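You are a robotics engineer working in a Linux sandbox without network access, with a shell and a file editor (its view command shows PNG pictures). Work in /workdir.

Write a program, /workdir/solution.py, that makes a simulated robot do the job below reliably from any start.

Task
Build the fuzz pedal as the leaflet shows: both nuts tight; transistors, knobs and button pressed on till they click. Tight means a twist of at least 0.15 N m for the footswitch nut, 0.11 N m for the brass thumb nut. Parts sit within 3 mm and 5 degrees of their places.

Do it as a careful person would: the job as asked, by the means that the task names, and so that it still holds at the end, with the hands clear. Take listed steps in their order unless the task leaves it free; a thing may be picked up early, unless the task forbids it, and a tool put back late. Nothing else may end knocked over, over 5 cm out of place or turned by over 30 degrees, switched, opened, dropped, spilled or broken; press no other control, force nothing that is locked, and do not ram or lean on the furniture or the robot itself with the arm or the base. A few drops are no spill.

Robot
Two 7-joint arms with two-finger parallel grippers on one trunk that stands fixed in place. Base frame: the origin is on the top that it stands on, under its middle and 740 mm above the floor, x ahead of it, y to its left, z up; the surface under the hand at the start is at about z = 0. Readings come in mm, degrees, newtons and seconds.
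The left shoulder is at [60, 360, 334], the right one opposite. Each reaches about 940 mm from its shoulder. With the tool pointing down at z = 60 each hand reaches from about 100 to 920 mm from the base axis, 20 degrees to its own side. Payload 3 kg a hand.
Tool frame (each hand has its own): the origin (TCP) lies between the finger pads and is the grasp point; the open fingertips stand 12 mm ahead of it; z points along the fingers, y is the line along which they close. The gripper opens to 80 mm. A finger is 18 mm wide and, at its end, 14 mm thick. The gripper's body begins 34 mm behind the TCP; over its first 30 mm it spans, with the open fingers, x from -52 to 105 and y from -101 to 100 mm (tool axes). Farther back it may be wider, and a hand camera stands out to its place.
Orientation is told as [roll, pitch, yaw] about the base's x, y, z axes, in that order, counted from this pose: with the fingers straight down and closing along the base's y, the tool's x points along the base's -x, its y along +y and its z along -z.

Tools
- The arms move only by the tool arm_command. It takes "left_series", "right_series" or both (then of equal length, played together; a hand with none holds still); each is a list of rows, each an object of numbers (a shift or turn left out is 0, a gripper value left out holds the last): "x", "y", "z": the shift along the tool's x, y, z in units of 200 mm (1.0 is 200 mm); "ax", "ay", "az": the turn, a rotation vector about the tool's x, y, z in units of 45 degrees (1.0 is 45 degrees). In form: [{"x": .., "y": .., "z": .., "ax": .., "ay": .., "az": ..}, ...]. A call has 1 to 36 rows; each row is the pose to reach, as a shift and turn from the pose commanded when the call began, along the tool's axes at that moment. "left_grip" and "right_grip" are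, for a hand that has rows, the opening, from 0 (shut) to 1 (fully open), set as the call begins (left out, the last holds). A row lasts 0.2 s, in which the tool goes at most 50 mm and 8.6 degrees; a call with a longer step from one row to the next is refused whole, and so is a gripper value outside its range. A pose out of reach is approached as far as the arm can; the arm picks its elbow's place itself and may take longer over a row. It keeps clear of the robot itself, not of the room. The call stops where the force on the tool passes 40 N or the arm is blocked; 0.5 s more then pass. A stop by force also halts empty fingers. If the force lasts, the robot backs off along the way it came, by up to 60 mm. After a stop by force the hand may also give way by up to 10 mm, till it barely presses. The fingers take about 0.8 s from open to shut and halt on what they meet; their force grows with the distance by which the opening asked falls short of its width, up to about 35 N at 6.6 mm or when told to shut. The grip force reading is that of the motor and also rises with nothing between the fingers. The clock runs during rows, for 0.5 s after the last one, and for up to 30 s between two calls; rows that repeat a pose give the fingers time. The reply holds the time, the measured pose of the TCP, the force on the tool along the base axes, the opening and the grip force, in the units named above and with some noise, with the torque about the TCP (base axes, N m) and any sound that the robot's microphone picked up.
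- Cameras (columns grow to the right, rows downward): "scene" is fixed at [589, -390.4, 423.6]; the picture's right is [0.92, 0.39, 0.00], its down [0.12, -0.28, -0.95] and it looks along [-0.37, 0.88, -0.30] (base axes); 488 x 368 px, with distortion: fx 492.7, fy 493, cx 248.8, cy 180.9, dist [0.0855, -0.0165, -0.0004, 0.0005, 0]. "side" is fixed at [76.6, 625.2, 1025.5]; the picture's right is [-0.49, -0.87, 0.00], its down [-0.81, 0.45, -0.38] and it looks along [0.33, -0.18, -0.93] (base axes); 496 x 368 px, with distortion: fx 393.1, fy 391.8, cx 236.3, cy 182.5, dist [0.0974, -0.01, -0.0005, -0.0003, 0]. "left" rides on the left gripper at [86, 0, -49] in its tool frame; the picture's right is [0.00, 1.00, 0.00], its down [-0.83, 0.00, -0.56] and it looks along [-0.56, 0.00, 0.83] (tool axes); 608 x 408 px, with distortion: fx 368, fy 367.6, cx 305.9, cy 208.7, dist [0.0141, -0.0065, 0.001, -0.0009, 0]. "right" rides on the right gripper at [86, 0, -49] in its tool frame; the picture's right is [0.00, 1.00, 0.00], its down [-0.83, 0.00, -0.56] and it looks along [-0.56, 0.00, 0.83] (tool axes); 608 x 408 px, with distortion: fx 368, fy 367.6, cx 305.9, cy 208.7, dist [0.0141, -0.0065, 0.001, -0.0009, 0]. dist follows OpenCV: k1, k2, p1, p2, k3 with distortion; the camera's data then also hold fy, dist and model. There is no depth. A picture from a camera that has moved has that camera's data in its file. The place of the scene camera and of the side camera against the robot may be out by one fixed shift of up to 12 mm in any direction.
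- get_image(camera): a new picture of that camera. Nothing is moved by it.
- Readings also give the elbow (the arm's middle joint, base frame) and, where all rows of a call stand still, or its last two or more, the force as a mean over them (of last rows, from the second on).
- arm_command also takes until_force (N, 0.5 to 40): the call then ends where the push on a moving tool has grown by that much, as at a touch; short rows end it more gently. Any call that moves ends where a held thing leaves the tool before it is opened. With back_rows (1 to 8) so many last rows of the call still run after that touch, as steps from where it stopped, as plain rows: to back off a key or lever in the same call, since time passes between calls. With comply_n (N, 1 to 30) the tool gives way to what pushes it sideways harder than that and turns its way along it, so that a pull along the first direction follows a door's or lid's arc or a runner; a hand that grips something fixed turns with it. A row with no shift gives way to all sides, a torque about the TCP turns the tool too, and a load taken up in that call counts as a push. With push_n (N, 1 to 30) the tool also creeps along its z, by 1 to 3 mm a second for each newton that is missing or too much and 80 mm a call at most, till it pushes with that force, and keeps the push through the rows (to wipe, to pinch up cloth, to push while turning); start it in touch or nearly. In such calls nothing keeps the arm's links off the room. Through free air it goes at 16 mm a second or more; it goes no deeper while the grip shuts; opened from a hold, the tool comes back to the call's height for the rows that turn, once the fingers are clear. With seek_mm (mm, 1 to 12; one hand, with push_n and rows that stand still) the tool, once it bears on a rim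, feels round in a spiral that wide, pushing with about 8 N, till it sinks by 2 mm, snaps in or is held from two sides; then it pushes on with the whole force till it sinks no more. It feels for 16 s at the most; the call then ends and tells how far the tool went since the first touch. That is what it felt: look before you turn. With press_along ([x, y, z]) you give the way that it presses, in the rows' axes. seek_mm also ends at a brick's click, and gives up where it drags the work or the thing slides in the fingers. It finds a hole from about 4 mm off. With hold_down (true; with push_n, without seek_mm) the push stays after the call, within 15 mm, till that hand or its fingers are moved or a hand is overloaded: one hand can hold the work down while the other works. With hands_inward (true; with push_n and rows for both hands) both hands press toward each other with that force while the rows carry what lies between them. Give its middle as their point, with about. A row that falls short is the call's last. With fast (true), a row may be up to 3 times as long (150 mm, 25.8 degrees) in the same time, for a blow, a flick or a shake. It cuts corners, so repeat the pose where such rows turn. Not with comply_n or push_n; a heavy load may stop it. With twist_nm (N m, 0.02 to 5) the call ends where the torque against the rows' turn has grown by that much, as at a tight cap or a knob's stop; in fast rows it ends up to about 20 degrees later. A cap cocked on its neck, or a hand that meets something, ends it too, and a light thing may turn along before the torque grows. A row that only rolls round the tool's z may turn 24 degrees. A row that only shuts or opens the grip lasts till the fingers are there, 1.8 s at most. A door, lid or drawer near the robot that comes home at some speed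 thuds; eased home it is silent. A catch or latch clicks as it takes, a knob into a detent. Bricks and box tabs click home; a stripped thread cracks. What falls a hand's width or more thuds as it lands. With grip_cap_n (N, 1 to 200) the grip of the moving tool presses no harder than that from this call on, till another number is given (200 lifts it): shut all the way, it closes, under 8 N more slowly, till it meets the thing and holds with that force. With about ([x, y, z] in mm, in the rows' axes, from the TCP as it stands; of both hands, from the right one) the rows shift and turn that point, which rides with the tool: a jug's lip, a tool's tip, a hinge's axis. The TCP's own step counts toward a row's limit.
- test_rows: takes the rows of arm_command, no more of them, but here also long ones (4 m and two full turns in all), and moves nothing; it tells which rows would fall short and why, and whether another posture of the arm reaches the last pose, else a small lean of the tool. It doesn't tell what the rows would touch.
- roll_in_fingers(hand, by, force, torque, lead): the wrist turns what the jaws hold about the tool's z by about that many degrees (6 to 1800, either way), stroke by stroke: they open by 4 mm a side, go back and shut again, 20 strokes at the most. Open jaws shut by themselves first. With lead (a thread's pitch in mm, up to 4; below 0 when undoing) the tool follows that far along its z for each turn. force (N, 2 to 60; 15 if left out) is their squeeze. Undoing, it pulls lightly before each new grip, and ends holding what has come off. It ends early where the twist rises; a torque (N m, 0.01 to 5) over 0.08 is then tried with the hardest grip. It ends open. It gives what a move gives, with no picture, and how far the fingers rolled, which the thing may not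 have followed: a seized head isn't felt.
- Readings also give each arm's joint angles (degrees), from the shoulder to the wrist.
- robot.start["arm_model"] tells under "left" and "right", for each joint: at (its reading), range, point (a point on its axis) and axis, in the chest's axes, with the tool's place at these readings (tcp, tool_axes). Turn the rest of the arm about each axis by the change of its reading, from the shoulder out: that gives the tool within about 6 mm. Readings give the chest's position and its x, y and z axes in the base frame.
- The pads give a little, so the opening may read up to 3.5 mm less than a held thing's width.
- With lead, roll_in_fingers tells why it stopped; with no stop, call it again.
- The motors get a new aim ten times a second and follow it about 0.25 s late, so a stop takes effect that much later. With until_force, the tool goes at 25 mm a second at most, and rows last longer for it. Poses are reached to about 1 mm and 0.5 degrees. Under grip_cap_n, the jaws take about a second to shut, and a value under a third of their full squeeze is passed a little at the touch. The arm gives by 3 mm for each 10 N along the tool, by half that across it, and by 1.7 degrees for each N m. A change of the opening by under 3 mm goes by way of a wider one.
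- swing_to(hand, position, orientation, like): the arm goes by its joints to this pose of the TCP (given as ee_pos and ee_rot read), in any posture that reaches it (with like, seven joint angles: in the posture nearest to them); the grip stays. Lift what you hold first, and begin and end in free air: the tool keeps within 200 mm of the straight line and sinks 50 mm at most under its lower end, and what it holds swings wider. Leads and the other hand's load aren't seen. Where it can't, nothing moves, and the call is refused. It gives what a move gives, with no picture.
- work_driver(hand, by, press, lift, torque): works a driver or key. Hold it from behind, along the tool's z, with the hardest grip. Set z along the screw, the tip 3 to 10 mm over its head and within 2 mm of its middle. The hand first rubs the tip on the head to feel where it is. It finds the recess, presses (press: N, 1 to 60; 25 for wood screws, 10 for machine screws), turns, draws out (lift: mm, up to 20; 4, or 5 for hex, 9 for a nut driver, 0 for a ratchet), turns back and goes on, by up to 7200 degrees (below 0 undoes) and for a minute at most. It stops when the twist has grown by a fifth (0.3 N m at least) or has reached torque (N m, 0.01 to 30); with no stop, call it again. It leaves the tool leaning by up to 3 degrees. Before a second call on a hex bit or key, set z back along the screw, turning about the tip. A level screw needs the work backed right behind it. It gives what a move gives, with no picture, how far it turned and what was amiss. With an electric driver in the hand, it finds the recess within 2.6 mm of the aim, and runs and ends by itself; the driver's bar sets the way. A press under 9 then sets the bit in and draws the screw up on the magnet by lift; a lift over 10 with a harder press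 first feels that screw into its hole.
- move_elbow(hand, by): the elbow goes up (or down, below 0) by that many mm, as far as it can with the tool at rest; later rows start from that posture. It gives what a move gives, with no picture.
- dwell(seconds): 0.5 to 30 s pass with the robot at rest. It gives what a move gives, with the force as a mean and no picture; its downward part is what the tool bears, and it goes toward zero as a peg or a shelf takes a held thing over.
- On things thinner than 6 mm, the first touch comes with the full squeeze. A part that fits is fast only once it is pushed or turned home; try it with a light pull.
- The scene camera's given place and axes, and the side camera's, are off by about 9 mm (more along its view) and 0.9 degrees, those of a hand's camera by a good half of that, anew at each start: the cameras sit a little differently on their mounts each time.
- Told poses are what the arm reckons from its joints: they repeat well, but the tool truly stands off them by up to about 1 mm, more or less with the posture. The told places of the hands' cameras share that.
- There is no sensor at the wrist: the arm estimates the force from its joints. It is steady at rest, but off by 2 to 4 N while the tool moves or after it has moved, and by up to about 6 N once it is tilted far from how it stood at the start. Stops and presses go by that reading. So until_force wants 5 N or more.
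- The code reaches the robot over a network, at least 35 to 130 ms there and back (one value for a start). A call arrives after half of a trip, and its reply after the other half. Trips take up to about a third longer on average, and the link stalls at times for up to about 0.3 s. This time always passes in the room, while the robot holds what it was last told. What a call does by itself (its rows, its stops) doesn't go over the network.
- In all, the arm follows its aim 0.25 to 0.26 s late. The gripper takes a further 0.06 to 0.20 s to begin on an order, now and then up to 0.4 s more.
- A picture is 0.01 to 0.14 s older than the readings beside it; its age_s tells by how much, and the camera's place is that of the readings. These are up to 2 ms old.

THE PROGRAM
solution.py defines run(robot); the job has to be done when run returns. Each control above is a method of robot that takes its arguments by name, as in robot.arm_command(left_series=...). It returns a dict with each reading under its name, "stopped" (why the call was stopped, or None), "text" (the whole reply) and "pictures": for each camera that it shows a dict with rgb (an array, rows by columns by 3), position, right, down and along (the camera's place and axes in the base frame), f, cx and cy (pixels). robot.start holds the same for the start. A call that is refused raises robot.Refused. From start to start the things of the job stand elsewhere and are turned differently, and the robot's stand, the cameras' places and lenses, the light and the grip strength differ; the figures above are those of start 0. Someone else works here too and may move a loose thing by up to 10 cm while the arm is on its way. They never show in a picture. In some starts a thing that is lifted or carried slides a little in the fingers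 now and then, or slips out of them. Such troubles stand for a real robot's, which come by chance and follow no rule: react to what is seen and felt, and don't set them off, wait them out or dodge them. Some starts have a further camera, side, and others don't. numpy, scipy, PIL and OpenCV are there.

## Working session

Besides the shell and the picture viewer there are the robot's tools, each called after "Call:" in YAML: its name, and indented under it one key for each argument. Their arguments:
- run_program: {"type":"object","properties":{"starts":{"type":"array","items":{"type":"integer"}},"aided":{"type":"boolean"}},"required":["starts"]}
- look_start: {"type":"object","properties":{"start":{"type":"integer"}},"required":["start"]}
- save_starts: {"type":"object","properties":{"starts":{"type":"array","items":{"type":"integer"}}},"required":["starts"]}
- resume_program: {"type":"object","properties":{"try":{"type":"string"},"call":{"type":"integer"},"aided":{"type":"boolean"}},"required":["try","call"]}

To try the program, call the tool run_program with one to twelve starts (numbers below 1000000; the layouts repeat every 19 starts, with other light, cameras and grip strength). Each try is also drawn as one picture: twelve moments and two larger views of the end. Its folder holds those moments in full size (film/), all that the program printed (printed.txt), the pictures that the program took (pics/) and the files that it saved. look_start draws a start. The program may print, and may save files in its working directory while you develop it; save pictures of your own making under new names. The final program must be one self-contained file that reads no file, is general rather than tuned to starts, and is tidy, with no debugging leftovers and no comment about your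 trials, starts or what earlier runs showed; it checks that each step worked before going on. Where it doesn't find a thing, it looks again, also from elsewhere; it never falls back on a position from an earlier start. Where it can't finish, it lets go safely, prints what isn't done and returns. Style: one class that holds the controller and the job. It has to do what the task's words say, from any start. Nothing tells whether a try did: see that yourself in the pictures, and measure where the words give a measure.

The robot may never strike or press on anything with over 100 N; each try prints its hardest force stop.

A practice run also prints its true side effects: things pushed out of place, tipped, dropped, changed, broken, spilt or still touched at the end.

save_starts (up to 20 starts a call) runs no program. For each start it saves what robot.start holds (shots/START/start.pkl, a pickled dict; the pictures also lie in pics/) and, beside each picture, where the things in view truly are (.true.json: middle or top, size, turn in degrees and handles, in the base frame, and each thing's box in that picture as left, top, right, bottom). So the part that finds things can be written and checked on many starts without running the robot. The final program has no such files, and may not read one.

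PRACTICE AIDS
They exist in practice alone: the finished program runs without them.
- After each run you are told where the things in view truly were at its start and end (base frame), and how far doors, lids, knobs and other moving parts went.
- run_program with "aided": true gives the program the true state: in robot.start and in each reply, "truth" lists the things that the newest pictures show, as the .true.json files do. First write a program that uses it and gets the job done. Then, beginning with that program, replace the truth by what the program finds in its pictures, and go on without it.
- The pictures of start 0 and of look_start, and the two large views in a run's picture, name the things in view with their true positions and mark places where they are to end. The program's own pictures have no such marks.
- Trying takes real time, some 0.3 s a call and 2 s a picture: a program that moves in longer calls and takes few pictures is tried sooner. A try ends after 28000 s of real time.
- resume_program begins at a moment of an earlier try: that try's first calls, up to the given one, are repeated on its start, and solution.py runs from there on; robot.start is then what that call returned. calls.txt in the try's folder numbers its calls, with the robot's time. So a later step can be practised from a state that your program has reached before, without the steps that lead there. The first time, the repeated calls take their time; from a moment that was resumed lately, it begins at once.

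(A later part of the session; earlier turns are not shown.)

Call:
run_program:
  starts: [57,58,60,61,62,63,64,68,69,70,72,59]
  aided: true

```text
start 57: the program ran to its end; ended at 231 s after 119 calls; force stops 0; side effects: none; picture: runs/032_start57/film.png
truly, at the start (base frame, mm): pedal base middle [224.0, 680.0, 29.0], turned -179.0 degrees; pedal battery middle [407.0, 278.0, 9.0], turned 88.0 degrees; fuzz circuit board middle [267.0, 399.0, 18.0], turned 128.0 degrees; spacer middle [439.0, 616.0, 9.0], turned 2.0 degrees; spacer middle [382.0, 512.0, 9.0], turned 148.0 degrees; footswitch middle [213.0, 314.0, 25.0], turned 126.0 degrees; pedal cover middle [398.0, 704.0, 22.0], turned -91.0 degrees; transistor middle [410.0, 457.0, 8.0], turned 12.0 degrees; pedal knob middle [211.0, 530.0, 8.0], turned 126.0 degrees; transistor middle [296.0, 226.0, 8.0], turned 54.0 degrees; pedal knob middle [261.0, 510.0, 8.0], turned -89.0 degrees; footswitch nut middle [408.0, 572.0, 5.0], turned 139.0 degrees; brass thumb nut middle [358.0, 555.0, 6.0], turned 83.0 degrees; footswitch button middle [171.0, 532.0, 6.0], turned -84.0 degrees; switch tip middle [436.0, 165.0, 9.0], turned -90.0 degrees; black pickup middle [396.0, 95.0, 16.0], turned -94.0 degrees
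truly, at the end (base frame, mm): pedal base middle [224.0, 680.0, 29.0], turned -179.0 degrees; pedal battery middle [224.0, 650.0, 15.0], turned -178.0 degrees; fuzz circuit board middle [322.0, 477.0, 18.0], turned -153.0 degrees; spacer middle [439.0, 616.0, 9.0], turned 2.0 degrees; spacer middle [382.0, 512.0, 9.0], turned 148.0 degrees; footswitch middle [213.0, 314.0, 25.0], turned 126.0 degrees; pedal cover middle [398.0, 704.0, 22.0], turned -91.0 degrees; transistor middle [410.0, 457.0, 8.0], turned 12.0 degrees; pedal knob middle [211.0, 530.0, 8.0], turned 126.0 degrees; transistor middle [296.0, 226.0, 8.0], turned 54.0 degrees; pedal knob middle [261.0, 510.0, 8.0], turned -89.0 degrees; footswitch nut middle [408.0, 572.0, 5.0], turned 139.0 degrees; brass thumb nut middle [358.0, 555.0, 6.0], turned 83.0 degrees; footswitch button middle [171.0, 532.0, 6.0], turned -84.0 degrees
Not done: board, transistor, transistor, spacer, spacer, footswitch, cover, thumb nut, footswitch nut, knob, knob, button (the board could not be fitted).
setbacks 6 real 723

start 58: the simulator could not run this start; take another

start 60: the simulator could not run this start; take another

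start 61: the simulator could not run this start; take another

start 62: the simulator could not run this start; take another

start 63: the simulator could not run this start; take another

start 64: the program ran to its end; ended at 523 s after 349 calls; force stops 0; side effects: none; picture: runs/032_start64/film.png
truly, at the start (base frame, mm): pedal base middle [396.0, 163.0, 29.0], turned -75.0 degrees; pedal battery middle [237.0, 137.0, 9.0], turned -152.0 degrees; fuzz circuit board middle [250.0, 36.0, 18.0], turned -88.0 degrees; spacer middle [337.0, -62.0, 9.0], turned -91.0 degrees; spacer middle [150.0, -6.0, 9.0], turned 130.0 degrees; footswitch middle [455.0, 50.0, 25.0], turned 74.0 degrees; pedal cover middle [347.0, 288.0, 22.0], turned 84.0 degrees; transistor middle [229.0, 264.0, 8.0], turned -97.0 degrees; pedal knob middle [258.0, 198.0, 8.0], turned 38.0 degrees; transistor middle [330.0, 28.0, 8.0], turned -139.0 degrees; pedal knob middle [175.0, 314.0, 8.0], turned -80.0 degrees; footswitch nut middle [89.0, 228.0, 5.0], turned 80.0 degrees; brass thumb nut middle [372.0, 363.0, 6.0], turned -13.0 degrees; footswitch button middle [436.0, 357.0, 6.0], turned 138.0 degrees; pedal leaflet middle [613.0, 176.0, 133.0], turned -89.0 degrees; switch tip middle [436.0, -135.0, 9.0], turned -90.0 degrees
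truly, at the end (base frame, mm): pedal base middle [396.0, 163.0, 29.0], turned -75.0 degrees; pedal battery middle [425.0, 171.0, 15.0], turned -75.0 degrees; fuzz circuit board middle [422.0, 170.0, 44.0], turned -76.0 degrees; spacer middle [382.0, 159.0, 37.0], turned 163.0 degrees; spacer middle [463.0, 181.0, 37.0], turned -26.0 degrees; footswitch middle [350.0, 105.0, 10.0], turned -105.0 degrees; pedal cover middle [374.0, 50.0, 22.0], turned 102.0 degrees; transistor middle [408.0, 153.0, 36.0], turned -111.0 degrees; pedal knob middle [258.0, 198.0, 8.0], turned 38.0 degrees; transistor middle [401.0, 179.0, 36.0], turned -141.0 degrees; pedal knob middle [175.0, 314.0, 8.0], turned -80.0 degrees; footswitch nut middle [89.0, 228.0, 5.0], turned 80.0 degrees; brass thumb nut middle [372.0, 363.0, 6.0], turned -13.0 degrees; footswitch button middle [436.0, 357.0, 6.0], turned 138.0 degrees
Not done: cover, thumb nut, footswitch nut, knob, knob, button (the board is nowhere to be seen).
setbacks 1 real 1044

start 68: the program did not end by itself; ended at 93 s after 47 calls; force stops 0; side effects: none; picture: runs/032_start68/film.png
truly, at the start (base frame, mm): pedal base middle [321.0, 184.0, 29.0], turned 97.0 degrees; pedal battery middle [421.0, 23.0, 9.0], turned -12.0 degrees; fuzz circuit board middle [291.0, 3.0, 18.0], turned -88.0 degrees; spacer middle [235.0, -96.0, 9.0], turned 41.0 degrees; spacer middle [164.0, 294.0, 9.0], turned 160.0 degrees; footswitch middle [467.0, 87.0, 25.0], turned 3.0 degrees; pedal cover middle [357.0, 362.0, 22.0], turned -21.0 degrees; transistor middle [41.0, 68.0, 8.0], turned 1.0 degrees; pedal knob middle [240.0, 258.0, 8.0], turned -5.0 degrees; transistor middle [190.0, 9.0, 8.0],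 turned 19.0 degrees; pedal knob middle [484.0, 127.0, 8.0], turned -48.0 degrees; footswitch nut middle [318.0, 487.0, 5.0], turned -89.0 degrees; brass thumb nut middle [441.0, 469.0, 6.0], turned -27.0 degrees; footswitch button middle [209.0, 374.0, 6.0], turned -99.0 degrees; pedal leaflet middle [612.0, 170.0, 133.0], turned -90.0 degrees; switch tip middle [436.0, -135.0, 9.0], turned -90.0 degrees
truly, at the end (base frame, mm): pedal base middle [321.0, 184.0, 29.0], turned 97.0 degrees; pedal battery middle [421.0, 23.0, 9.0], turned -12.0 degrees; fuzz circuit board middle [291.0, 3.0, 18.0], turned -88.0 degrees; spacer middle [235.0, -96.0, 9.0], turned 41.0 degrees; spacer middle [164.0, 294.0, 9.0], turned 160.0 degrees; footswitch middle [467.0, 87.0, 25.0], turned 3.0 degrees; pedal cover middle [357.0, 362.0, 22.0], turned -21.0 degrees; transistor middle [41.0, 68.0, 8.0], turned 1.0 degrees; pedal knob middle [240.0, 258.0, 8.0], turned -5.0 degrees; transistor middle [190.0, 9.0, 8.0], turned 19.0 degrees; pedal knob middle [484.0, 127.0, 8.0], turned -48.0 degrees; footswitch nut middle [318.0, 487.0, 5.0], turned -89.0 degrees; brass thumb nut middle [441.0, 469.0, 6.0], turned -27.0 degrees; footswitch button middle [209.0, 374.0, 6.0], turned -99.0 degrees; pedal leaflet middle [612.0, 170.0, 133.0], turned -90.0 degrees; control knob middle [366.0, -135.0, 8.0], turned -90.0 degrees

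start 69: the program ran to its end; ended at 340 s after 157 calls; force stops 0; side effects: none; picture: runs/032_start69/film.png
truly, at the start (base frame, mm): pedal base middle [321.0, 201.0, 29.0], turned -84.0 degrees; pedal battery middle [326.0, 108.0, 9.0], turned 152.0 degrees; fuzz circuit board middle [179.0, -20.0, 18.0], turned -105.0 degrees; spacer middle [294.0, 14.0, 9.0], turned -12.0 degrees; spacer middle [401.0, 100.0, 9.0], turned -101.0 degrees; footswitch middle [138.0, 162.0, 25.0], turned -149.0 degrees; pedal cover middle [378.0, 338.0, 22.0], turned -101.0 degrees; transistor middle [454.0, 96.0, 8.0], turned 84.0 degrees; pedal knob middle [226.0, 61.0, 8.0], turned -114.0 degrees; transistor middle [303.0, -33.0, 8.0], turned -130.0 degrees; pedal knob middle [454.0, 151.0, 8.0], turned -112.0 degrees; footswitch nut middle [371.0, 487.0, 5.0], turned 170.0 degrees; brass thumb nut middle [300.0, 414.0, 6.0], turned -75.0 degrees; footswitch button middle [168.0, 347.0, 6.0], turned -76.0 degrees; pedal leaflet middle [608.0, 166.0, 133.0], turned -93.0 degrees; switch tip middle [436.0, -135.0, 9.0], turned -90.0 degrees
truly, at the end (base frame, mm): pedal base middle [321.0, 201.0, 29.0], turned -84.0 degrees; pedal battery middle [351.0, 204.0, 15.0], turned -84.0 degrees; fuzz circuit board middle [179.0, -20.0, 18.0], turned -105.0 degrees; spacer middle [294.0, 14.0, 9.0], turned -12.0 degrees; spacer middle [401.0, 100.0, 9.0], turned -101.0 degrees; footswitch middle [138.0, 162.0, 25.0], turned -149.0 degrees; pedal cover middle [378.0, 338.0, 22.0], turned -101.0 degrees; transistor middle [454.0, 96.0, 8.0], turned 84.0 degrees; pedal knob middle [226.0, 61.0, 8.0], turned -114.0 degrees; transistor middle [303.0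, -33.0, 8.0], turned -130.0 degrees; pedal knob middle [454.0, 151.0, 8.0], turned -112.0 degrees; footswitch nut middle [371.0, 487.0, 5.0], turned 170.0 degrees; brass thumb nut middle [300.0, 414.0, 6.0], turned -75.0 degrees; footswitch button middle [168.0, 347.0, 6.0], turned -76.0 degrees
Not done: battery, board, transistor, transistor, spacer, spacer, footswitch, cover, thumb nut, footswitch nut, knob, knob, button (the battery is nowhere to be seen).
setbacks 1 real 827

start 70: the program did not end by itself; ended at 83 s after 46 calls; force stops 0; side effects: none; picture: runs/032_start70/film.png
truly, at the start (base frame, mm): pedal base middle [311.0, 176.0, 29.0], turned -92.0 degrees; pedal battery middle [168.0, 268.0, 9.0], turned 6.0 degrees; fuzz circuit board middle [337.0, 41.0, 18.0], turned 32.0 degrees; spacer middle [315.0, -88.0, 9.0], turned -52.0 degrees; spacer middle [483.0, 30.0, 9.0], turned 69.0 degrees; footswitch middle [334.0, -45.0, 25.0], turned -41.0 degrees; pedal cover middle [298.0, 329.0, 22.0], turned -89.0 degrees; transistor middle [211.0, 69.0, 8.0], turned -4.0 degrees; pedal knob middle [444.0, 394.0, 8.0], turned -91.0 degrees; transistor middle [235.0, 102.0, 8.0], turned 126.0 degrees; pedal knob middle [440.0, 92.0, 8.0], turned -47.0 degrees; footswitch nut middle [272.0, 257.0, 5.0], turned -106.0 degrees; brass thumb nut middle [372.0, 263.0, 6.0], turned -78.0 degrees; footswitch button middle [328.0, 401.0, 6.0], turned 86.0 degrees; pedal leaflet middle [620.0, 170.0, 133.0], turned -90.0 degrees; switch tip middle [436.0, -135.0, 9.0], turned -90.0 degrees
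truly, at the end (base frame, mm): pedal base middle [311.0, 176.0, 29.0], turned -92.0 degrees; pedal battery middle [168.0, 268.0, 9.0], turned 6.0 degrees; fuzz circuit board middle [337.0, 41.0, 18.0], turned 32.0 degrees; spacer middle [315.0, -88.0, 9.0], turned -52.0 degrees; spacer middle [483.0, 30.0, 9.0], turned 69.0 degrees; footswitch middle [334.0, -45.0, 25.0], turned -41.0 degrees; pedal cover middle [298.0, 329.0, 22.0], turned -89.0 degrees; transistor middle [211.0, 69.0, 8.0], turned -4.0 degrees; pedal knob middle [444.0, 394.0, 8.0], turned -91.0 degrees; transistor middle [235.0, 102.0, 8.0], turned 126.0 degrees; pedal knob middle [440.0, 92.0, 8.0], turned -47.0 degrees; footswitch nut middle [272.0, 257.0, 5.0], turned -106.0 degrees; brass thumb nut middle [372.0, 263.0, 6.0], turned -78.0 degrees; footswitch button middle [328.0, 401.0, 6.0], turned 86.0 degrees; pedal leaflet middle [620.0, 170.0, 133.0], turned -90.0 degrees; control knob middle [236.0, -135.0, 8.0], turned -90.0 degrees

start 72: the program ran to its end; ended at 1776 s after 1257 calls; force stops 2, the hardest at 43 N; side effects: none; picture: runs/032_start72/film.png
truly, at the start (base frame, mm): pedal base middle [343.0, 181.0, 29.0], turned -91.0 degrees; pedal battery middle [440.0, 67.0, 9.0], turned 142.0 degrees; fuzz circuit board middle [185.0, 264.0, 18.0], turned -171.0 degrees; spacer middle [335.0, 26.0, 9.0], turned 109.0 degrees; spacer middle [179.0, 163.0, 9.0], turned -11.0 degrees; footswitch middle [151.0, 73.0, 25.0], turned -141.0 degrees; pedal cover middle [355.0, 307.0, 22.0], turned 110.0 degrees; transistor middle [368.0, -28.0, 8.0], turned 11.0 degrees; pedal knob middle [257.0, 114.0, 8.0], turned -48.0 degrees; transistor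 middle [285.0, -94.0, 8.0], turned -26.0 degrees; pedal knob middle [233.0, 418.0, 8.0], turned 133.0 degrees; footswitch nut middle [203.0, 58.0, 5.0], turned -150.0 degrees; brass thumb nut middle [382.0, 40.0, 6.0], turned 21.0 degrees; footswitch button middle [384.0, 455.0, 6.0], turned -177.0 degrees; switch tip middle [436.0, -135.0, 9.0], turned -90.0 degrees; control knob middle [366.0, -135.0, 8.0], turned -90.0 degrees
truly, at the end (base frame, mm): pedal base middle [322.0, 227.0, 29.0], turned -38.0 degrees; pedal battery middle [340.0, 249.0, 15.0], turned -38.0 degrees; fuzz circuit board middle [338.0, 248.0, 44.0], turned -38.0 degrees; spacer middle [365.0, 281.0, 37.0], turned 170.0 degrees; spacer middle [313.0, 216.0, 37.0], turned 93.0 degrees; footswitch middle [283.0, 178.0, 43.0], turned -132.0 degrees; pedal cover middle [321.0, 226.0, 28.0], turned -38.0 degrees; transistor middle [317.0, 243.0, 36.0], turned 71.0 degrees; pedal knob middle [333.0, 265.0, 59.0], turned -102.0 degrees; transistor middle [338.0, 226.0, 36.0], turned 55.0 degrees; pedal knob middle [356.0, 247.0, 59.0], turned -89.0 degrees; footswitch nut middle [283.0, 178.0, 53.0], turned -118.0 degrees; brass thumb nut middle [366.0, 281.0, 56.0], turned -73.0 degrees; footswitch button middle [283.0, 178.0, 67.0], turned -111.0 degrees
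setbacks 3 real 2537

start 59: the program ran to its end; ended at 528 s after 324 calls; force stops 0; side effects: none; picture: runs/032_start59/film.png
truly, at the start (base frame, mm): pedal base middle [313.0, 183.0, 29.0], turned -86.0 degrees; pedal battery middle [438.0, 264.0, 9.0], turned 89.0 degrees; fuzz circuit board middle [319.0, 403.0, 18.0], turned -67.0 degrees; spacer middle [266.0, 48.0, 9.0], turned -40.0 degrees; spacer middle [477.0, 159.0, 9.0], turned -134.0 degrees; footswitch middle [331.0, 304.0, 25.0], turned 2.0 degrees; pedal cover middle [459.0, 393.0, 22.0], turned 177.0 degrees; transistor middle [209.0, 416.0, 8.0], turned 64.0 degrees; pedal knob middle [135.0, 436.0, 8.0], turned -178.0 degrees; transistor middle [496.0, 196.0, 8.0], turned 79.0 degrees; pedal knob middle [183.0, 267.0, 8.0], turned -23.0 degrees; footswitch nut middle [444.0, 525.0, 5.0], turned 117.0 degrees; brass thumb nut middle [304.0, 545.0, 6.0], turned 101.0 degrees; footswitch button middle [349.0, 531.0, 6.0], turned 172.0 degrees; switch tip middle [436.0, -35.0, 9.0], turned -90.0 degrees; control knob middle [366.0, -35.0, 8.0], turned -90.0 degrees
truly, at the end (base frame, mm): pedal base middle [313.0, 183.0, 29.0], turned -86.0 degrees; pedal battery middle [342.0, 186.0, 15.0], turned -86.0 degrees; fuzz circuit board middle [341.0, 186.0, 44.0], turned -85.0 degrees; spacer middle [299.0, 182.0, 37.0], turned 39.0 degrees; spacer middle [383.0, 189.0, 37.0], turned -131.0 degrees; footswitch middle [251.0, 179.0, 43.0], turned 5.0 degrees; pedal cover middle [459.0, 393.0, 22.0], turned 177.0 degrees; transistor middle [324.0, 171.0, 36.0], turned 89.0 degrees; pedal knob middle [135.0, 436.0, 8.0], turned -178.0 degrees; transistor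 middle [322.0, 198.0, 36.0], turned -111.0 degrees; pedal knob middle [183.0, 267.0, 8.0], turned -23.0 degrees; footswitch nut middle [444.0, 525.0, 5.0], turned 117.0 degrees; brass thumb nut middle [304.0, 545.0, 6.0], turned 101.0 degrees; footswitch button middle [349.0, 531.0, 6.0], turned 172.0 degrees
Not done: cover, thumb nut, footswitch nut, knob, knob, button (the cover is out of reach).
setbacks 0 real 1005
```

```bash
cd /workdir; free -m; df -h /workdir | tail -1; du -sh runs; ps aux --sort=-rss | head -5 | cut -c1-150; ls runs | grep ^032; for s in 68 70; do echo "-- $s"; tail -3 runs/032_start$s/trace.txt; cat runs/032_start$s/printed.txt; done; cat /sys/fs/cgroup/memory.events 2>/dev/null
```

```text
               total        used        free      shared  buff/cache   available
Mem:            3984         281        3795          13          64        3703
Swap:              0           0           0
/dev/vda        252G  3.2G   78G   4% /
1.8G	runs
USER       PID %CPU %MEM    VSZ   RSS TTY      STAT START   TIME COMMAND
root         1  0.5  0.3  66100 13572 ?        S<Ll 19:49   1:18 /process_api --firecracker-init --addr 0.0.0.0:2024 --max-ws-buffer-size 32768 --bloc
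agent    16642  0.0  0.1   7112  4220 ?        R    23:42   0:00 ps aux --sort=-rss
agent      444  0.0  0.0   6108  3612 ?        Ss   19:49   0:00 bash /dev/fd/3
032_start57
032_start58
032_start59
032_start60
032_start61
032_start62
032_start63
032_start64
032_start68
032_start69
032_start70
032_start72
-- 68
[51s #33 p12] found cover 0.77 [354.94 361.18   0.  ] 69.32
[51s #33 p12] found base 0.65 [321.63 184.04   0.  ] -172.09
[51s #33 p12] found board 0.62 [290.46   3.29   0.  ] 2.73
-- 70
[44s #30 p11] survey 10 ['l', 'l', 'l', 'l', 'l', 'l', 'l', 'r', 'r', 'r'] [  2  23 173 157 130  41  17]
[44s #30 p11] found board 0.60 [329.89  36.05   0.  ] 122.23
[44s #30 p11] found base 0.52 [316.81 182.05   0.  ] -2.37
```

```bash
cd /workdir && grep -v -e stroke -e saved runs/032_start72/trace.txt | cut -c1-170 | grep -v -e ' found ' -e 'locate' -e ' over ' -e gripped | head -190
```

```text
[9s #7 p1] room 555.50 [522.  179.5   2. ] 1.18
[54s #35 p13] survey 12 ['l', 'l', 'l', 'l', 'l', 'l', 'l', 'l', 'l', 'r', 'r', 'l'] [  4  20  80 157 210  63  15]
[78s #38 p14] swing ended elsewhere left [ -57.   -3.   59. -152.  -16.  124.  -66.] [ -52.   -3.   54. -152.  -16.  124.  -65.]
[94s #42 p16] swing ended elsewhere left [  61.  -32.  -75. -162.  -53.  140.  134.] [  58.  -28.  -71. -163.  -48.  143.  130.]
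[122s #50 p20] calibrated left cover 7 0.90 [ 0.3  -4.83  1.79 -0.07  0.13 -0.13]
[140s #53 p20] swing ended elsewhere right [  29.    2.    2. -101.   -1.  111.   64.] [  25.    2.    7. -101.   -1.  111.   64.]
[201s #69 p27] calibrated right cover 7 0.88 [ 4.09 -2.25 -4.11 -0.48 -0.67  0.08]
[201s #69 p27] room 554.00 [520. 176.   3.] 3.79
[201s #69 p27] ==== STEP battery
[201s #69 p27] plan battery right 2.63
[230s #79 p29]     true in hand [ 0.1 -0.8 -0.4] tilt 0 yaw 0
[230s #79 p30] in hand battery 0.91 47 [ 0.29  0.04  0.    0.   -0.   -0.22] 25.70
[232s #81 p30]     true in hand [ 0.2 -0.9 -0.4] tilt 0 yaw 0
[232s #81 p31] in hand battery 0.96 47 [-0.54  0.16 -0.06 -0.02 -0.06 -0.02] 25.70
[239s #85 p31]     true in hand [-1.2 -0.5  0.2] tilt 0 yaw 0
[242s #88 p32]     true in hand [-0.8  0.1  0.2] tilt 0 yaw 0
[242s #88 p33] in hand battery 0.90 42 [-0.32 -0.    0.09 -0.04 -0.11 -0.05] 25.70
[245s #90 p33] down 7 [-0.12  0.23 -6.7  -0.1   0.2   0.  ] [-0.9  0.6 -0.8]
[247s #92 p33] down 7 [ 0.97 -0.18 -7.1   0.1  -0.2   0.  ] [-1.2 -0.5  0.3]
[249s #94 p33] down 7 [-0.74 -0.08  0.7   0.1  -0.2   0.  ] [-1.4 -1.5  4. ]
[254s #98 p34] confirm battery 0.83 83 [-0.1  -0.43 -0.08  0.   -0.    0.13]
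[254s #98 p34]     true seat battery [-1.2  0.4] foot 6.00 want 6.65 tilt 0
[254s #98 p34] ==== STEP board
[254s #98 p34] relay board right 1.51
[265s #108 p36]     true in hand [ 0.1 -0.2  0.1] tilt 0 yaw 0
[265s #108 p37] in hand board 0.89 293 [ 0.15 -0.09 -0.    0.   -0.    0.03] 4.90
[267s #110 p37]     true in hand [0.5 0.2 0.1] tilt 0 yaw 0
[267s #110 p38] in hand board 0.84 294 [ 0.01  0.01 -0.19  0.41  0.04 -0.04] 4.90
[272s #112 p38] swing ended elsewhere right [  55.   19.    5. -132.   -3.  151. -132.] [  51.   19.    8. -132.   -6.  151. -131.]
[277s #116 p38] plan board right 1.38
[289s #126 p40]     true in hand [0.  0.2 0.1] tilt 0 yaw 0
[289s #126 p41] in hand board 0.71 292 [ 0.23 -0.38 -0.    0.   -0.   -0.16] 43.90
[291s #128 p41]     true in hand [-0.7 -0.6 -0.4] tilt 0 yaw 0
[291s #128 p42] in hand board 0.66 297 [-0.62  0.05 -0.54  0.1   0.4  -0.1 ] 43.90
[294s #131 p42]     true in hand [-0.6  0.2  0.5] tilt 0 yaw 0
[297s #134 p43]     true in hand [-0.8  0.6  0.9] tilt 0 yaw 0
[297s #134 p44] in hand board 0.66 297 [-0.65  0.05 -0.57  0.13  0.36 -0.12] 43.90
[302s #137 p44] down 7 [-0.37 -0.45 -0.38 -0.1   0.2  -0.34] [-1.7 -0.3  0.2]
[306s #141 p45] confirm board 0.81 553 [-0.72  0.26  0.03  0.   -0.    0.2 ]
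[306s #141 p45]     true seat board [-0.2 -0.3] foot 26.00 want 26.00 tilt 0
[306s #141 p45] ==== STEP transistor
[306s #141 p45] plan transistor right 2.27
[317s #151 p47]     true in hand [ 0.1  0.4 -0.8] tilt 0 yaw -64
[317s #151 p48] in hand transistor 0.76 22 [ 0.27  0.26  0.   -0.    0.    0.  ] 8.70
[319s #153 p48]     true in hand [ 0.3 -0.2 -0.5] tilt 0 yaw -65
[319s #153 p49] in hand transistor 0.79 18 [ 0.09 -0.01 -0.07 -0.01  0.03 -0.  ] 8.50
[322s #156 p49]     true in hand [0.6 0.4 0.3] tilt 0 yaw -70
[325s #159 p50]     true in hand [0.6 0.3 0.1] tilt 0 yaw -70
[325s #159 p51] in hand transistor 0.65 13 [-0.2   0.2  -0.38 -0.02 -0.03  0.  ] 8.70
[328s #161 p51]   > arm_command {'until_force': 7} TOUCH | heard: snap
[328s #161 p51] down 7 [ 0.03  0.03 -0.79  0.1   0.1  -0.01] [-0.9  0.1 -0.1]
[332s #165 p52] confirm transistor 0.84 38 [-0.06 -0.08  0.05 -0.    0.    0.  ]
[332s #165 p52]     true seat transistor [ 0.8 -0.2] foot 28.00 want 27.93 tilt 0
[332s #165 p52] ==== STEP transistor
[332s #165 p52] plan transistor right 3.28
[336s #166 p52] swing ended elsewhere right [ 129.    3.  -76. -165.   13.  165.  -19.] [ 124.    2.  -72. -165.    8.  165.  -16.]
[344s #175 p54]     true in hand [ 0.3  0.3 -0.7] tilt 0 yaw -42
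[344s #175 p55] in hand transistor 0.56 19 [-0.12  0.11 -0.    0.   -0.   -0.  ] 8.70
[346s #177 p55]     true in hand [ 0.5 -1.  -0. ] tilt 1 yaw -42
[346s #177 p56] in hand transistor 0.68 19 [ 0.14 -0.15  0.02  0.01  0.01 -0.  ] 8.70
[351s #180 p56]     true in hand [ 0.7 -0.6  0.2] tilt 1 yaw -41
[353s #183 p57]     true in hand [-18.7 -19.5   8.3] tilt 0 yaw -25
[353s #183 p57]     true in hand [ 0.7 -0.6  0.4] tilt 1 yaw -41
[353s #183 p58] in hand transistor 0.69 19 [ 0.07 -0.09 -0.13  0.01  0.02 -0.  ] 8.70
[356s #185 p58]   > arm_command {'until_force': 7} TOUCH | heard: snap
[356s #185 p58] down 7 [ 0.24 -0.36 -0.55  0.1   0.   -0.14] [-0.9 -0.7  0.9]
[360s #189 p59] confirm transistor 0.82 38 [-0.08 -0.18 -0.01  0.   -0.    0.  ]
[360s #189 p59]     true seat transistor [ 1.1 -0.2] foot 28.00 want 27.61 tilt 0
[360s #189 p59] ==== STEP spacer
[360s #189 p59] plan spacer right 1.40
[371s #199 p61]     true in hand [ 1.  -0.4 -0.7] tilt 0 yaw -41
[371s #199 p62] in hand spacer 0.77 49 [-0.08 -0.09  0.   -0.   -0.    0.  ] 12.10
[373s #201 p62]     true in hand [ 0.8 -0.2 -0.3] tilt 0 yaw -42
[373s #201 p63] in hand spacer 0.80 49 [-0.1   0.02  0.11 -0.01 -0.12  0.  ] 12.10
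[376s #202 p63] swing ended elsewhere right [  64.   27.   -1. -115.    1.  142.  -71.] [  61.   27.    3. -115.   -2.  142.  -69.]
[377s #204 p63]     true in hand [-1.2 -0.1  0.2] tilt 0 yaw -42
[380s #207 p64]     true in hand [ 0.7  0.3 -0.8] tilt 0 yaw -41
[380s #207 p65] in hand spacer 0.86 49 [-0.16 -0.01  0.18 -0.08 -0.04 -0.  ] 12.10
[385s #211 p65] down 7 [  0.4   -0.65 -16.19  -0.2    0.    -0.39] [-1.9 -0.8 -0.3]
[388s #214 p65] down 7 [  0.91   0.35 -16.19   0.2   -0.3    0.01] [-1.5 -0.8  1. ]
[391s #216 p65] down 7 [-0.89 -0.14 -0.29 -0.2  -0.    0.11] [-1.  -1.5  1.7]
[395s #220 p66] confirm spacer 0.84 94 [ 0.53 -0.32  0.38  0.    0.    0.  ]
[395s #220 p66]     true seat spacer [-0.3 -0.4] foot 28.00 want 27.48 tilt 0
[395s #220 p66] ==== STEP spacer
[395s #220 p66] plan spacer right 1.33
[406s #230 p68]     true in hand [ 0.6  0.5 -0.8] tilt 0 yaw 5
[406s #230 p69] in hand spacer 0.69 49 [ 0.57  0.72  0.   -0.    0.    0.  ] 12.10
[407s #232 p69]     true in hand [ 0.9 -0.1 -0.7] tilt 0 yaw 5
[407s #232 p70] in hand spacer 0.80 49 [-0.14  0.01  0.18  0.01 -0.08  0.  ] 12.10
[411s #235 p70]     true in hand [ 1.3  0.6 -0.3] tilt 0 yaw 5
[414s #238 p71]     true in hand [ 0.1  0.1 -0.7] tilt 0 yaw 5
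[414s #238 p72] in hand spacer 0.76 49 [-0.12 -0.    0.13  0.02 -0.12  0.  ] 12.10
[418s #240 p72] down 7 [ 0.24  0.58 -0.66 -0.    0.   -0.05] [-3.4 -0.1  0.2]
[421s #244 p73] confirm spacer 0.93 60 [-0.34  0.57  0.16  0.   -0.    0.  ]
[421s #244 p73]     true seat spacer [ 0.8 -0.5] foot 28.00 want 27.01 tilt 0
[421s #244 p73] ==== STEP footswitch
[421s #244 p73] plan footswitch right 2.37
[433s #254 p75]     true in hand [-0.1  1.3 -0.2] tilt 0 yaw 90
[433s #254 p76] in hand footswitch 0.50 54 [ 0.24  0.62  0.   -0.    0.    0.2 ] 19.40
[435s #256 p76]     true in hand [ 0.7  0.8 -0.5] tilt 0 yaw 90
[435s #256 p77] in hand footswitch 0.67 55 [ 0.08  0.26  0.11  0.01  0.01 -0.05] 19.40
[438s #259 p77]     true in hand [ 0.1 -0.1  0.3] tilt 1 yaw 89
[442s #262 p78]     true in hand [-0.1  0.9  0.2] tilt 1 yaw 89
[442s #262 p79] in hand footswitch 0.57 55 [-0.09  0.06  0.1  -0.06  0.05  0.12] 19.40
[446s #265 p79] down 7 [-0.57 -0.16 -0.69 -0.   -0.2  -0.22] [-2.3 -0.1  0.8]
[449s #269 p80] confirm footswitch 0.68 178 [ 0.   -0.14  0.4   0.   -0.   -0.4 ]
[449s #269 p80]     true seat footswitch [0.3 0.6] foot 18.00 want 17.54 tilt 0
[449s #269 p80] ==== STEP cover
[449s #269 p80] plan cover right 1.64
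[464s #279 p82]     true in hand [ 0.  -0.7 -1.1] tilt 0 yaw 1
[464s #279 p83] in hand cover 0.80 195 [ 0.14  0.21 -0.   -0.    0.   -0.03] 55.80
[466s #281 p83]     true in hand [-0.  -0.2 -1. ] tilt 0 yaw 1
[466s #281 p84] in hand cover 0.82 195 [-0.03  0.   -0.17  0.09 -0.03  0.04] 55.80
[474s #285 p84]     true in hand [ 0.  -0.1 -0. ] tilt 0 yaw 0
[476s #288 p85]     true in hand [ 0.  -0.1 -0.1] tilt 0 yaw 0
[476s #288 p86] in hand cover 0.78 195 [-0.04  0.14 -0.07  0.03  0.16 -0.07] 55.80
[482s #290 p86] down 7 [ 0.89 -0.58 -0.39 -0.    0.1   0.1 ] [-1.2  1.7 -1.7]
[486s #294 p87] confirm cover 0.88 255 [ 0.82  0.65  0.02 -0.    0.   -0.13]
[486s #294 p87]     true seat cover [0.  0.3] foot 6.00 want 5.40 tilt 0
[486s #294 p87] ==== STEP thumb nut
[486s #294 p87] plan thumb nut right 1.99
[497s #304 p89]     true in hand [ 0.7 -0.6 -0.7] tilt 0 yaw 7
[497s #304 p90] in hand thumb nut 0.73 57 [ 0.31  0.01  0.   -0.   -0.    0.  ] 15.00
[499s #306 p90]     true in hand [ 0.5 -0.8 -0.5] tilt 0 yaw 7
[499s #306 p91] in hand thumb nut 0.77 58 [ 0.11  0.04  0.04  0.02 -0.15  0.  ] 15.00
[502s #309 p91]     true in hand [ 0.7 -0.4 -0.2] tilt 0 yaw 7
[505s #312 p92]     true in hand [ 1.   0.6 -0.4] tilt 0 yaw 7
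[505s #312 p93] in hand thumb nut 0.74 57 [-0.1   0.04  0.13 -0.01 -0.16  0.  ] 14.80
[508s #314 p93] on thread [ 0.05 -0.33 -5.92 -0.   -0.   -0.16] [-2.1 -2.   1.8]
[1086s #756 p94] confirm thumb nut 0.05 73 [ 0.05 -0.02 -0.02  0.    0.   -0.  ]
[1086s #756 p94] ==== STEP footswitch nut
[1086s #756 p94] plan footswitch nut right 2.37
[1101s #768 p96]     true in hand [-0.5  0.2 -0.5] tilt 0 yaw -120
[1101s #768 p97] in hand footswitch nut 0.65 99 [ 0.26  0.48  0.    0.   -0.    0.  ] 23.00
[1102s #770 p97]     true in hand [-1. -0. -0.] tilt 0 yaw -120
[1102s #770 p98] in hand footswitch nut 0.66 99 [ 0.07 -0.03  0.   -0.06 -0.22  0.  ] 23.00
[1106s #773 p98]     true in hand [-0.1  0.1 -0.4] tilt 0 yaw -119
[1108s #776 p99]     true in hand [-0.8  0.  -0.2] tilt 0 yaw -120
[1108s #776 p100] in hand footswitch nut 0.66 99 [ 0.03  0.07 -0.01 -0.08 -0.18  0.  ] 23.00
[1111s #778 p100] on thread [-0.27  0.02 -6.46 -0.1  -0.2  -0.16] [-1.2 -1.5  5.9]
[1467s #1034 p101] confirm footswitch nut 0.79 92 [ 0.78  0.16  0.17 -0.    0.    0.  ]
[1467s #1034 p101]     true seat footswitch nut [ 0.4 -0.4] foot 49.00 want 48.40 tilt 0
[1467s #1034 p101] ==== STEP knob
[1467s #1034 p101] plan knob right 2.42
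[1482s #1046 p103]     true in hand [-0.  -0.3 -0.6] tilt 0 yaw -33
[1482s #1046 p104] in hand knob 0.43 83 [0.39 0.23 0.   0.   0.   0.  ] 16.00
[1483s #1048 p104]     true in hand [-0.  -0.9 -0.2] tilt 0 yaw -33
[1483s #1048 p105] in hand knob 0.57 83 [-0.13 -0.01  0.11  0.06 -0.12  0.  ] 16.00
[1486s #1051 p105]     true in hand [ 1.1 -0.4  0.3] tilt 0 yaw -32
[1486s #1051 p106] SETBACK the cover is not where it was
[1490s #1053 p106]   > arm_command {} stopped in row 2 (right hand): the force on the tool passed its limit at 43 N (the readings are from after the stop); the commanded 
[1490s #1053 p106] SETBACK the hand was stopped on its way
[1503s #1063 p108] survey 2 ['r', 'r'] [ 0  5 88]
[1510s #1066 p109] swing ended elsewhere right [  84.   11.  -26. -124.   -1.  139.  -91.] [  78.   10.  -21. -124.   -3.  140.  -90.]
[1554s #1091 p121] swing ended elsewhere left [ -44.    3.  -26. -128.    2.  123.  -41.] [ -39.    3.  -31. -128.    2.  123.  -42.]
[1554s #1092 p122] survey 14 ['r', 'r', 'r', 'r', 'r', 'r', 'r', 'r', 'r', 'r', 'r', 'l', 'l', 'l'] [  0  19  51 177 144 120  34   5]
[1554s #1092 p122] relay knob left 2.73
[1572s #1102 p124]     true in hand [ 0.5 -0.7 -0.5] tilt 0 yaw 176
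[1572s #1102 p125] in hand knob 0.51 11 [ 0.16  0.19  0.   -0.    0.    0.  ] 16.00
[1574s #1104 p125]     true in hand [ 0.5 -0.8  0.1] tilt 0 yaw 176
[1574s #1104 p126] in hand knob 0.54 51 [ 0.36  0.52  0.23 -0.12 -0.   -0.  ] 16.00
[1582s #1110 p126] plan knob right 3.64
[1598s #1122 p128]     true in hand [ 0.3  0.1 -0.5] tilt 0 yaw 11
[1598s #1122 p129] in hand knob 0.42 79 [ 0.39  0.47  0.   -0.    0.   -0.  ] 16.00
[1599s #1124 p129]     true in hand [ 1.  -0.7  0.4] tilt 1 yaw 11
[1599s #1124 p130] in hand knob 0.55 79 [-0.14 -0.07  0.28  0.06 -0.22  0.  ] 16.00
[1606s #1128 p130]     true in hand [-0.1  0.  -0.2] tilt 0 yaw 11
[1609s #1131 p131]     true in hand [ 0.8 -0.9 -0.3] tilt 0 yaw 11
[1609s #1131 p132] in hand knob 0.64 78 [-0.22  0.01  0.36  0.05 -0.31  0.  ] 16.00
[1612s #1133 p132] down 7 [ -0.04  -0.32 -11.57   0.1    0.    -0.21] [-1.8  0.3  1. ]
[1613s #1134 p132] down 13 [  0.08   0.71 -11.36   0.1    0.    -0.21] [-1.   0.   2.7]
[1616s #1137 p132] down 7 [  0.21   0.01 -11.56   0.1    0.    -0.21] [-0.4  0.9  1.6]
[1618s #1138 p132] down 13 [  1.22   0.32 -11.16   0.1    0.    -0.21] [-0.5  0.3  3.4]
[1621s #1141 p132]   > arm_command {'until_force': 7} TOUCH | heard: snap / stops so far: 1, the hardest at 43 N
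[1621s #1141 p132] down 7 [-1.25  0.93 -0.66  0.    0.   -0.21] [-0.9 -0.9  2.2]
[1625s #1145 p133] confirm knob 0.76 119 [ 0.46  0.29  0.2   0.   -0.    0.04]
[1625s #1145 p133]     true seat knob [ 1.  -0.7] foot 51.00 want 50.51 tilt 0
[1625s #1145 p133] ==== STEP knob
[1625s #1145 p133] relay knob right 3.57
[1636s #1155 p135]     true in hand [-0.  -0.8 -0.8] tilt 0 yaw -105
[1636s #1155 p136] in hand knob 0.83 80 [ 1.06 -0.23  0.   -0.    0.   -0.  ] 15.80
[1638s #1157 p136]     true in hand [ 0.9 -0.2  0.3] tilt 0 yaw -105
[1638s #1157 p137] in hand knob 0.77 80 [-0.09  0.03  0.2  -0.    0.07  0.  ] 15.80
[1643s #1159 p137]   > swing_to {'hand': 'right', 'position': [412.6949377746774, 150.89707156615708, 89.35449273934901], 'orientation': [8.025175572268745e-11, 19.999999
[1643s #1159 p137] SETBACK the knob slipped out of the fingers
[1649s #1164 p139] survey 2 ['r', 'r'] [ 0  0 84]
[1649s #1164 p139] relay knob right 3.48
[1662s #1174 p141]     true in hand [ 0.1  0.8 -0.8] tilt 1 yaw -155
[1662s #1174 p142] in hand knob 0.37 86 [ 0.44  0.09  0.    0.    0.   -0.  ] 16.00
[1663s #1176 p142]     true in hand [ 1.   1.1 -0.8] tilt 1 yaw -155
```

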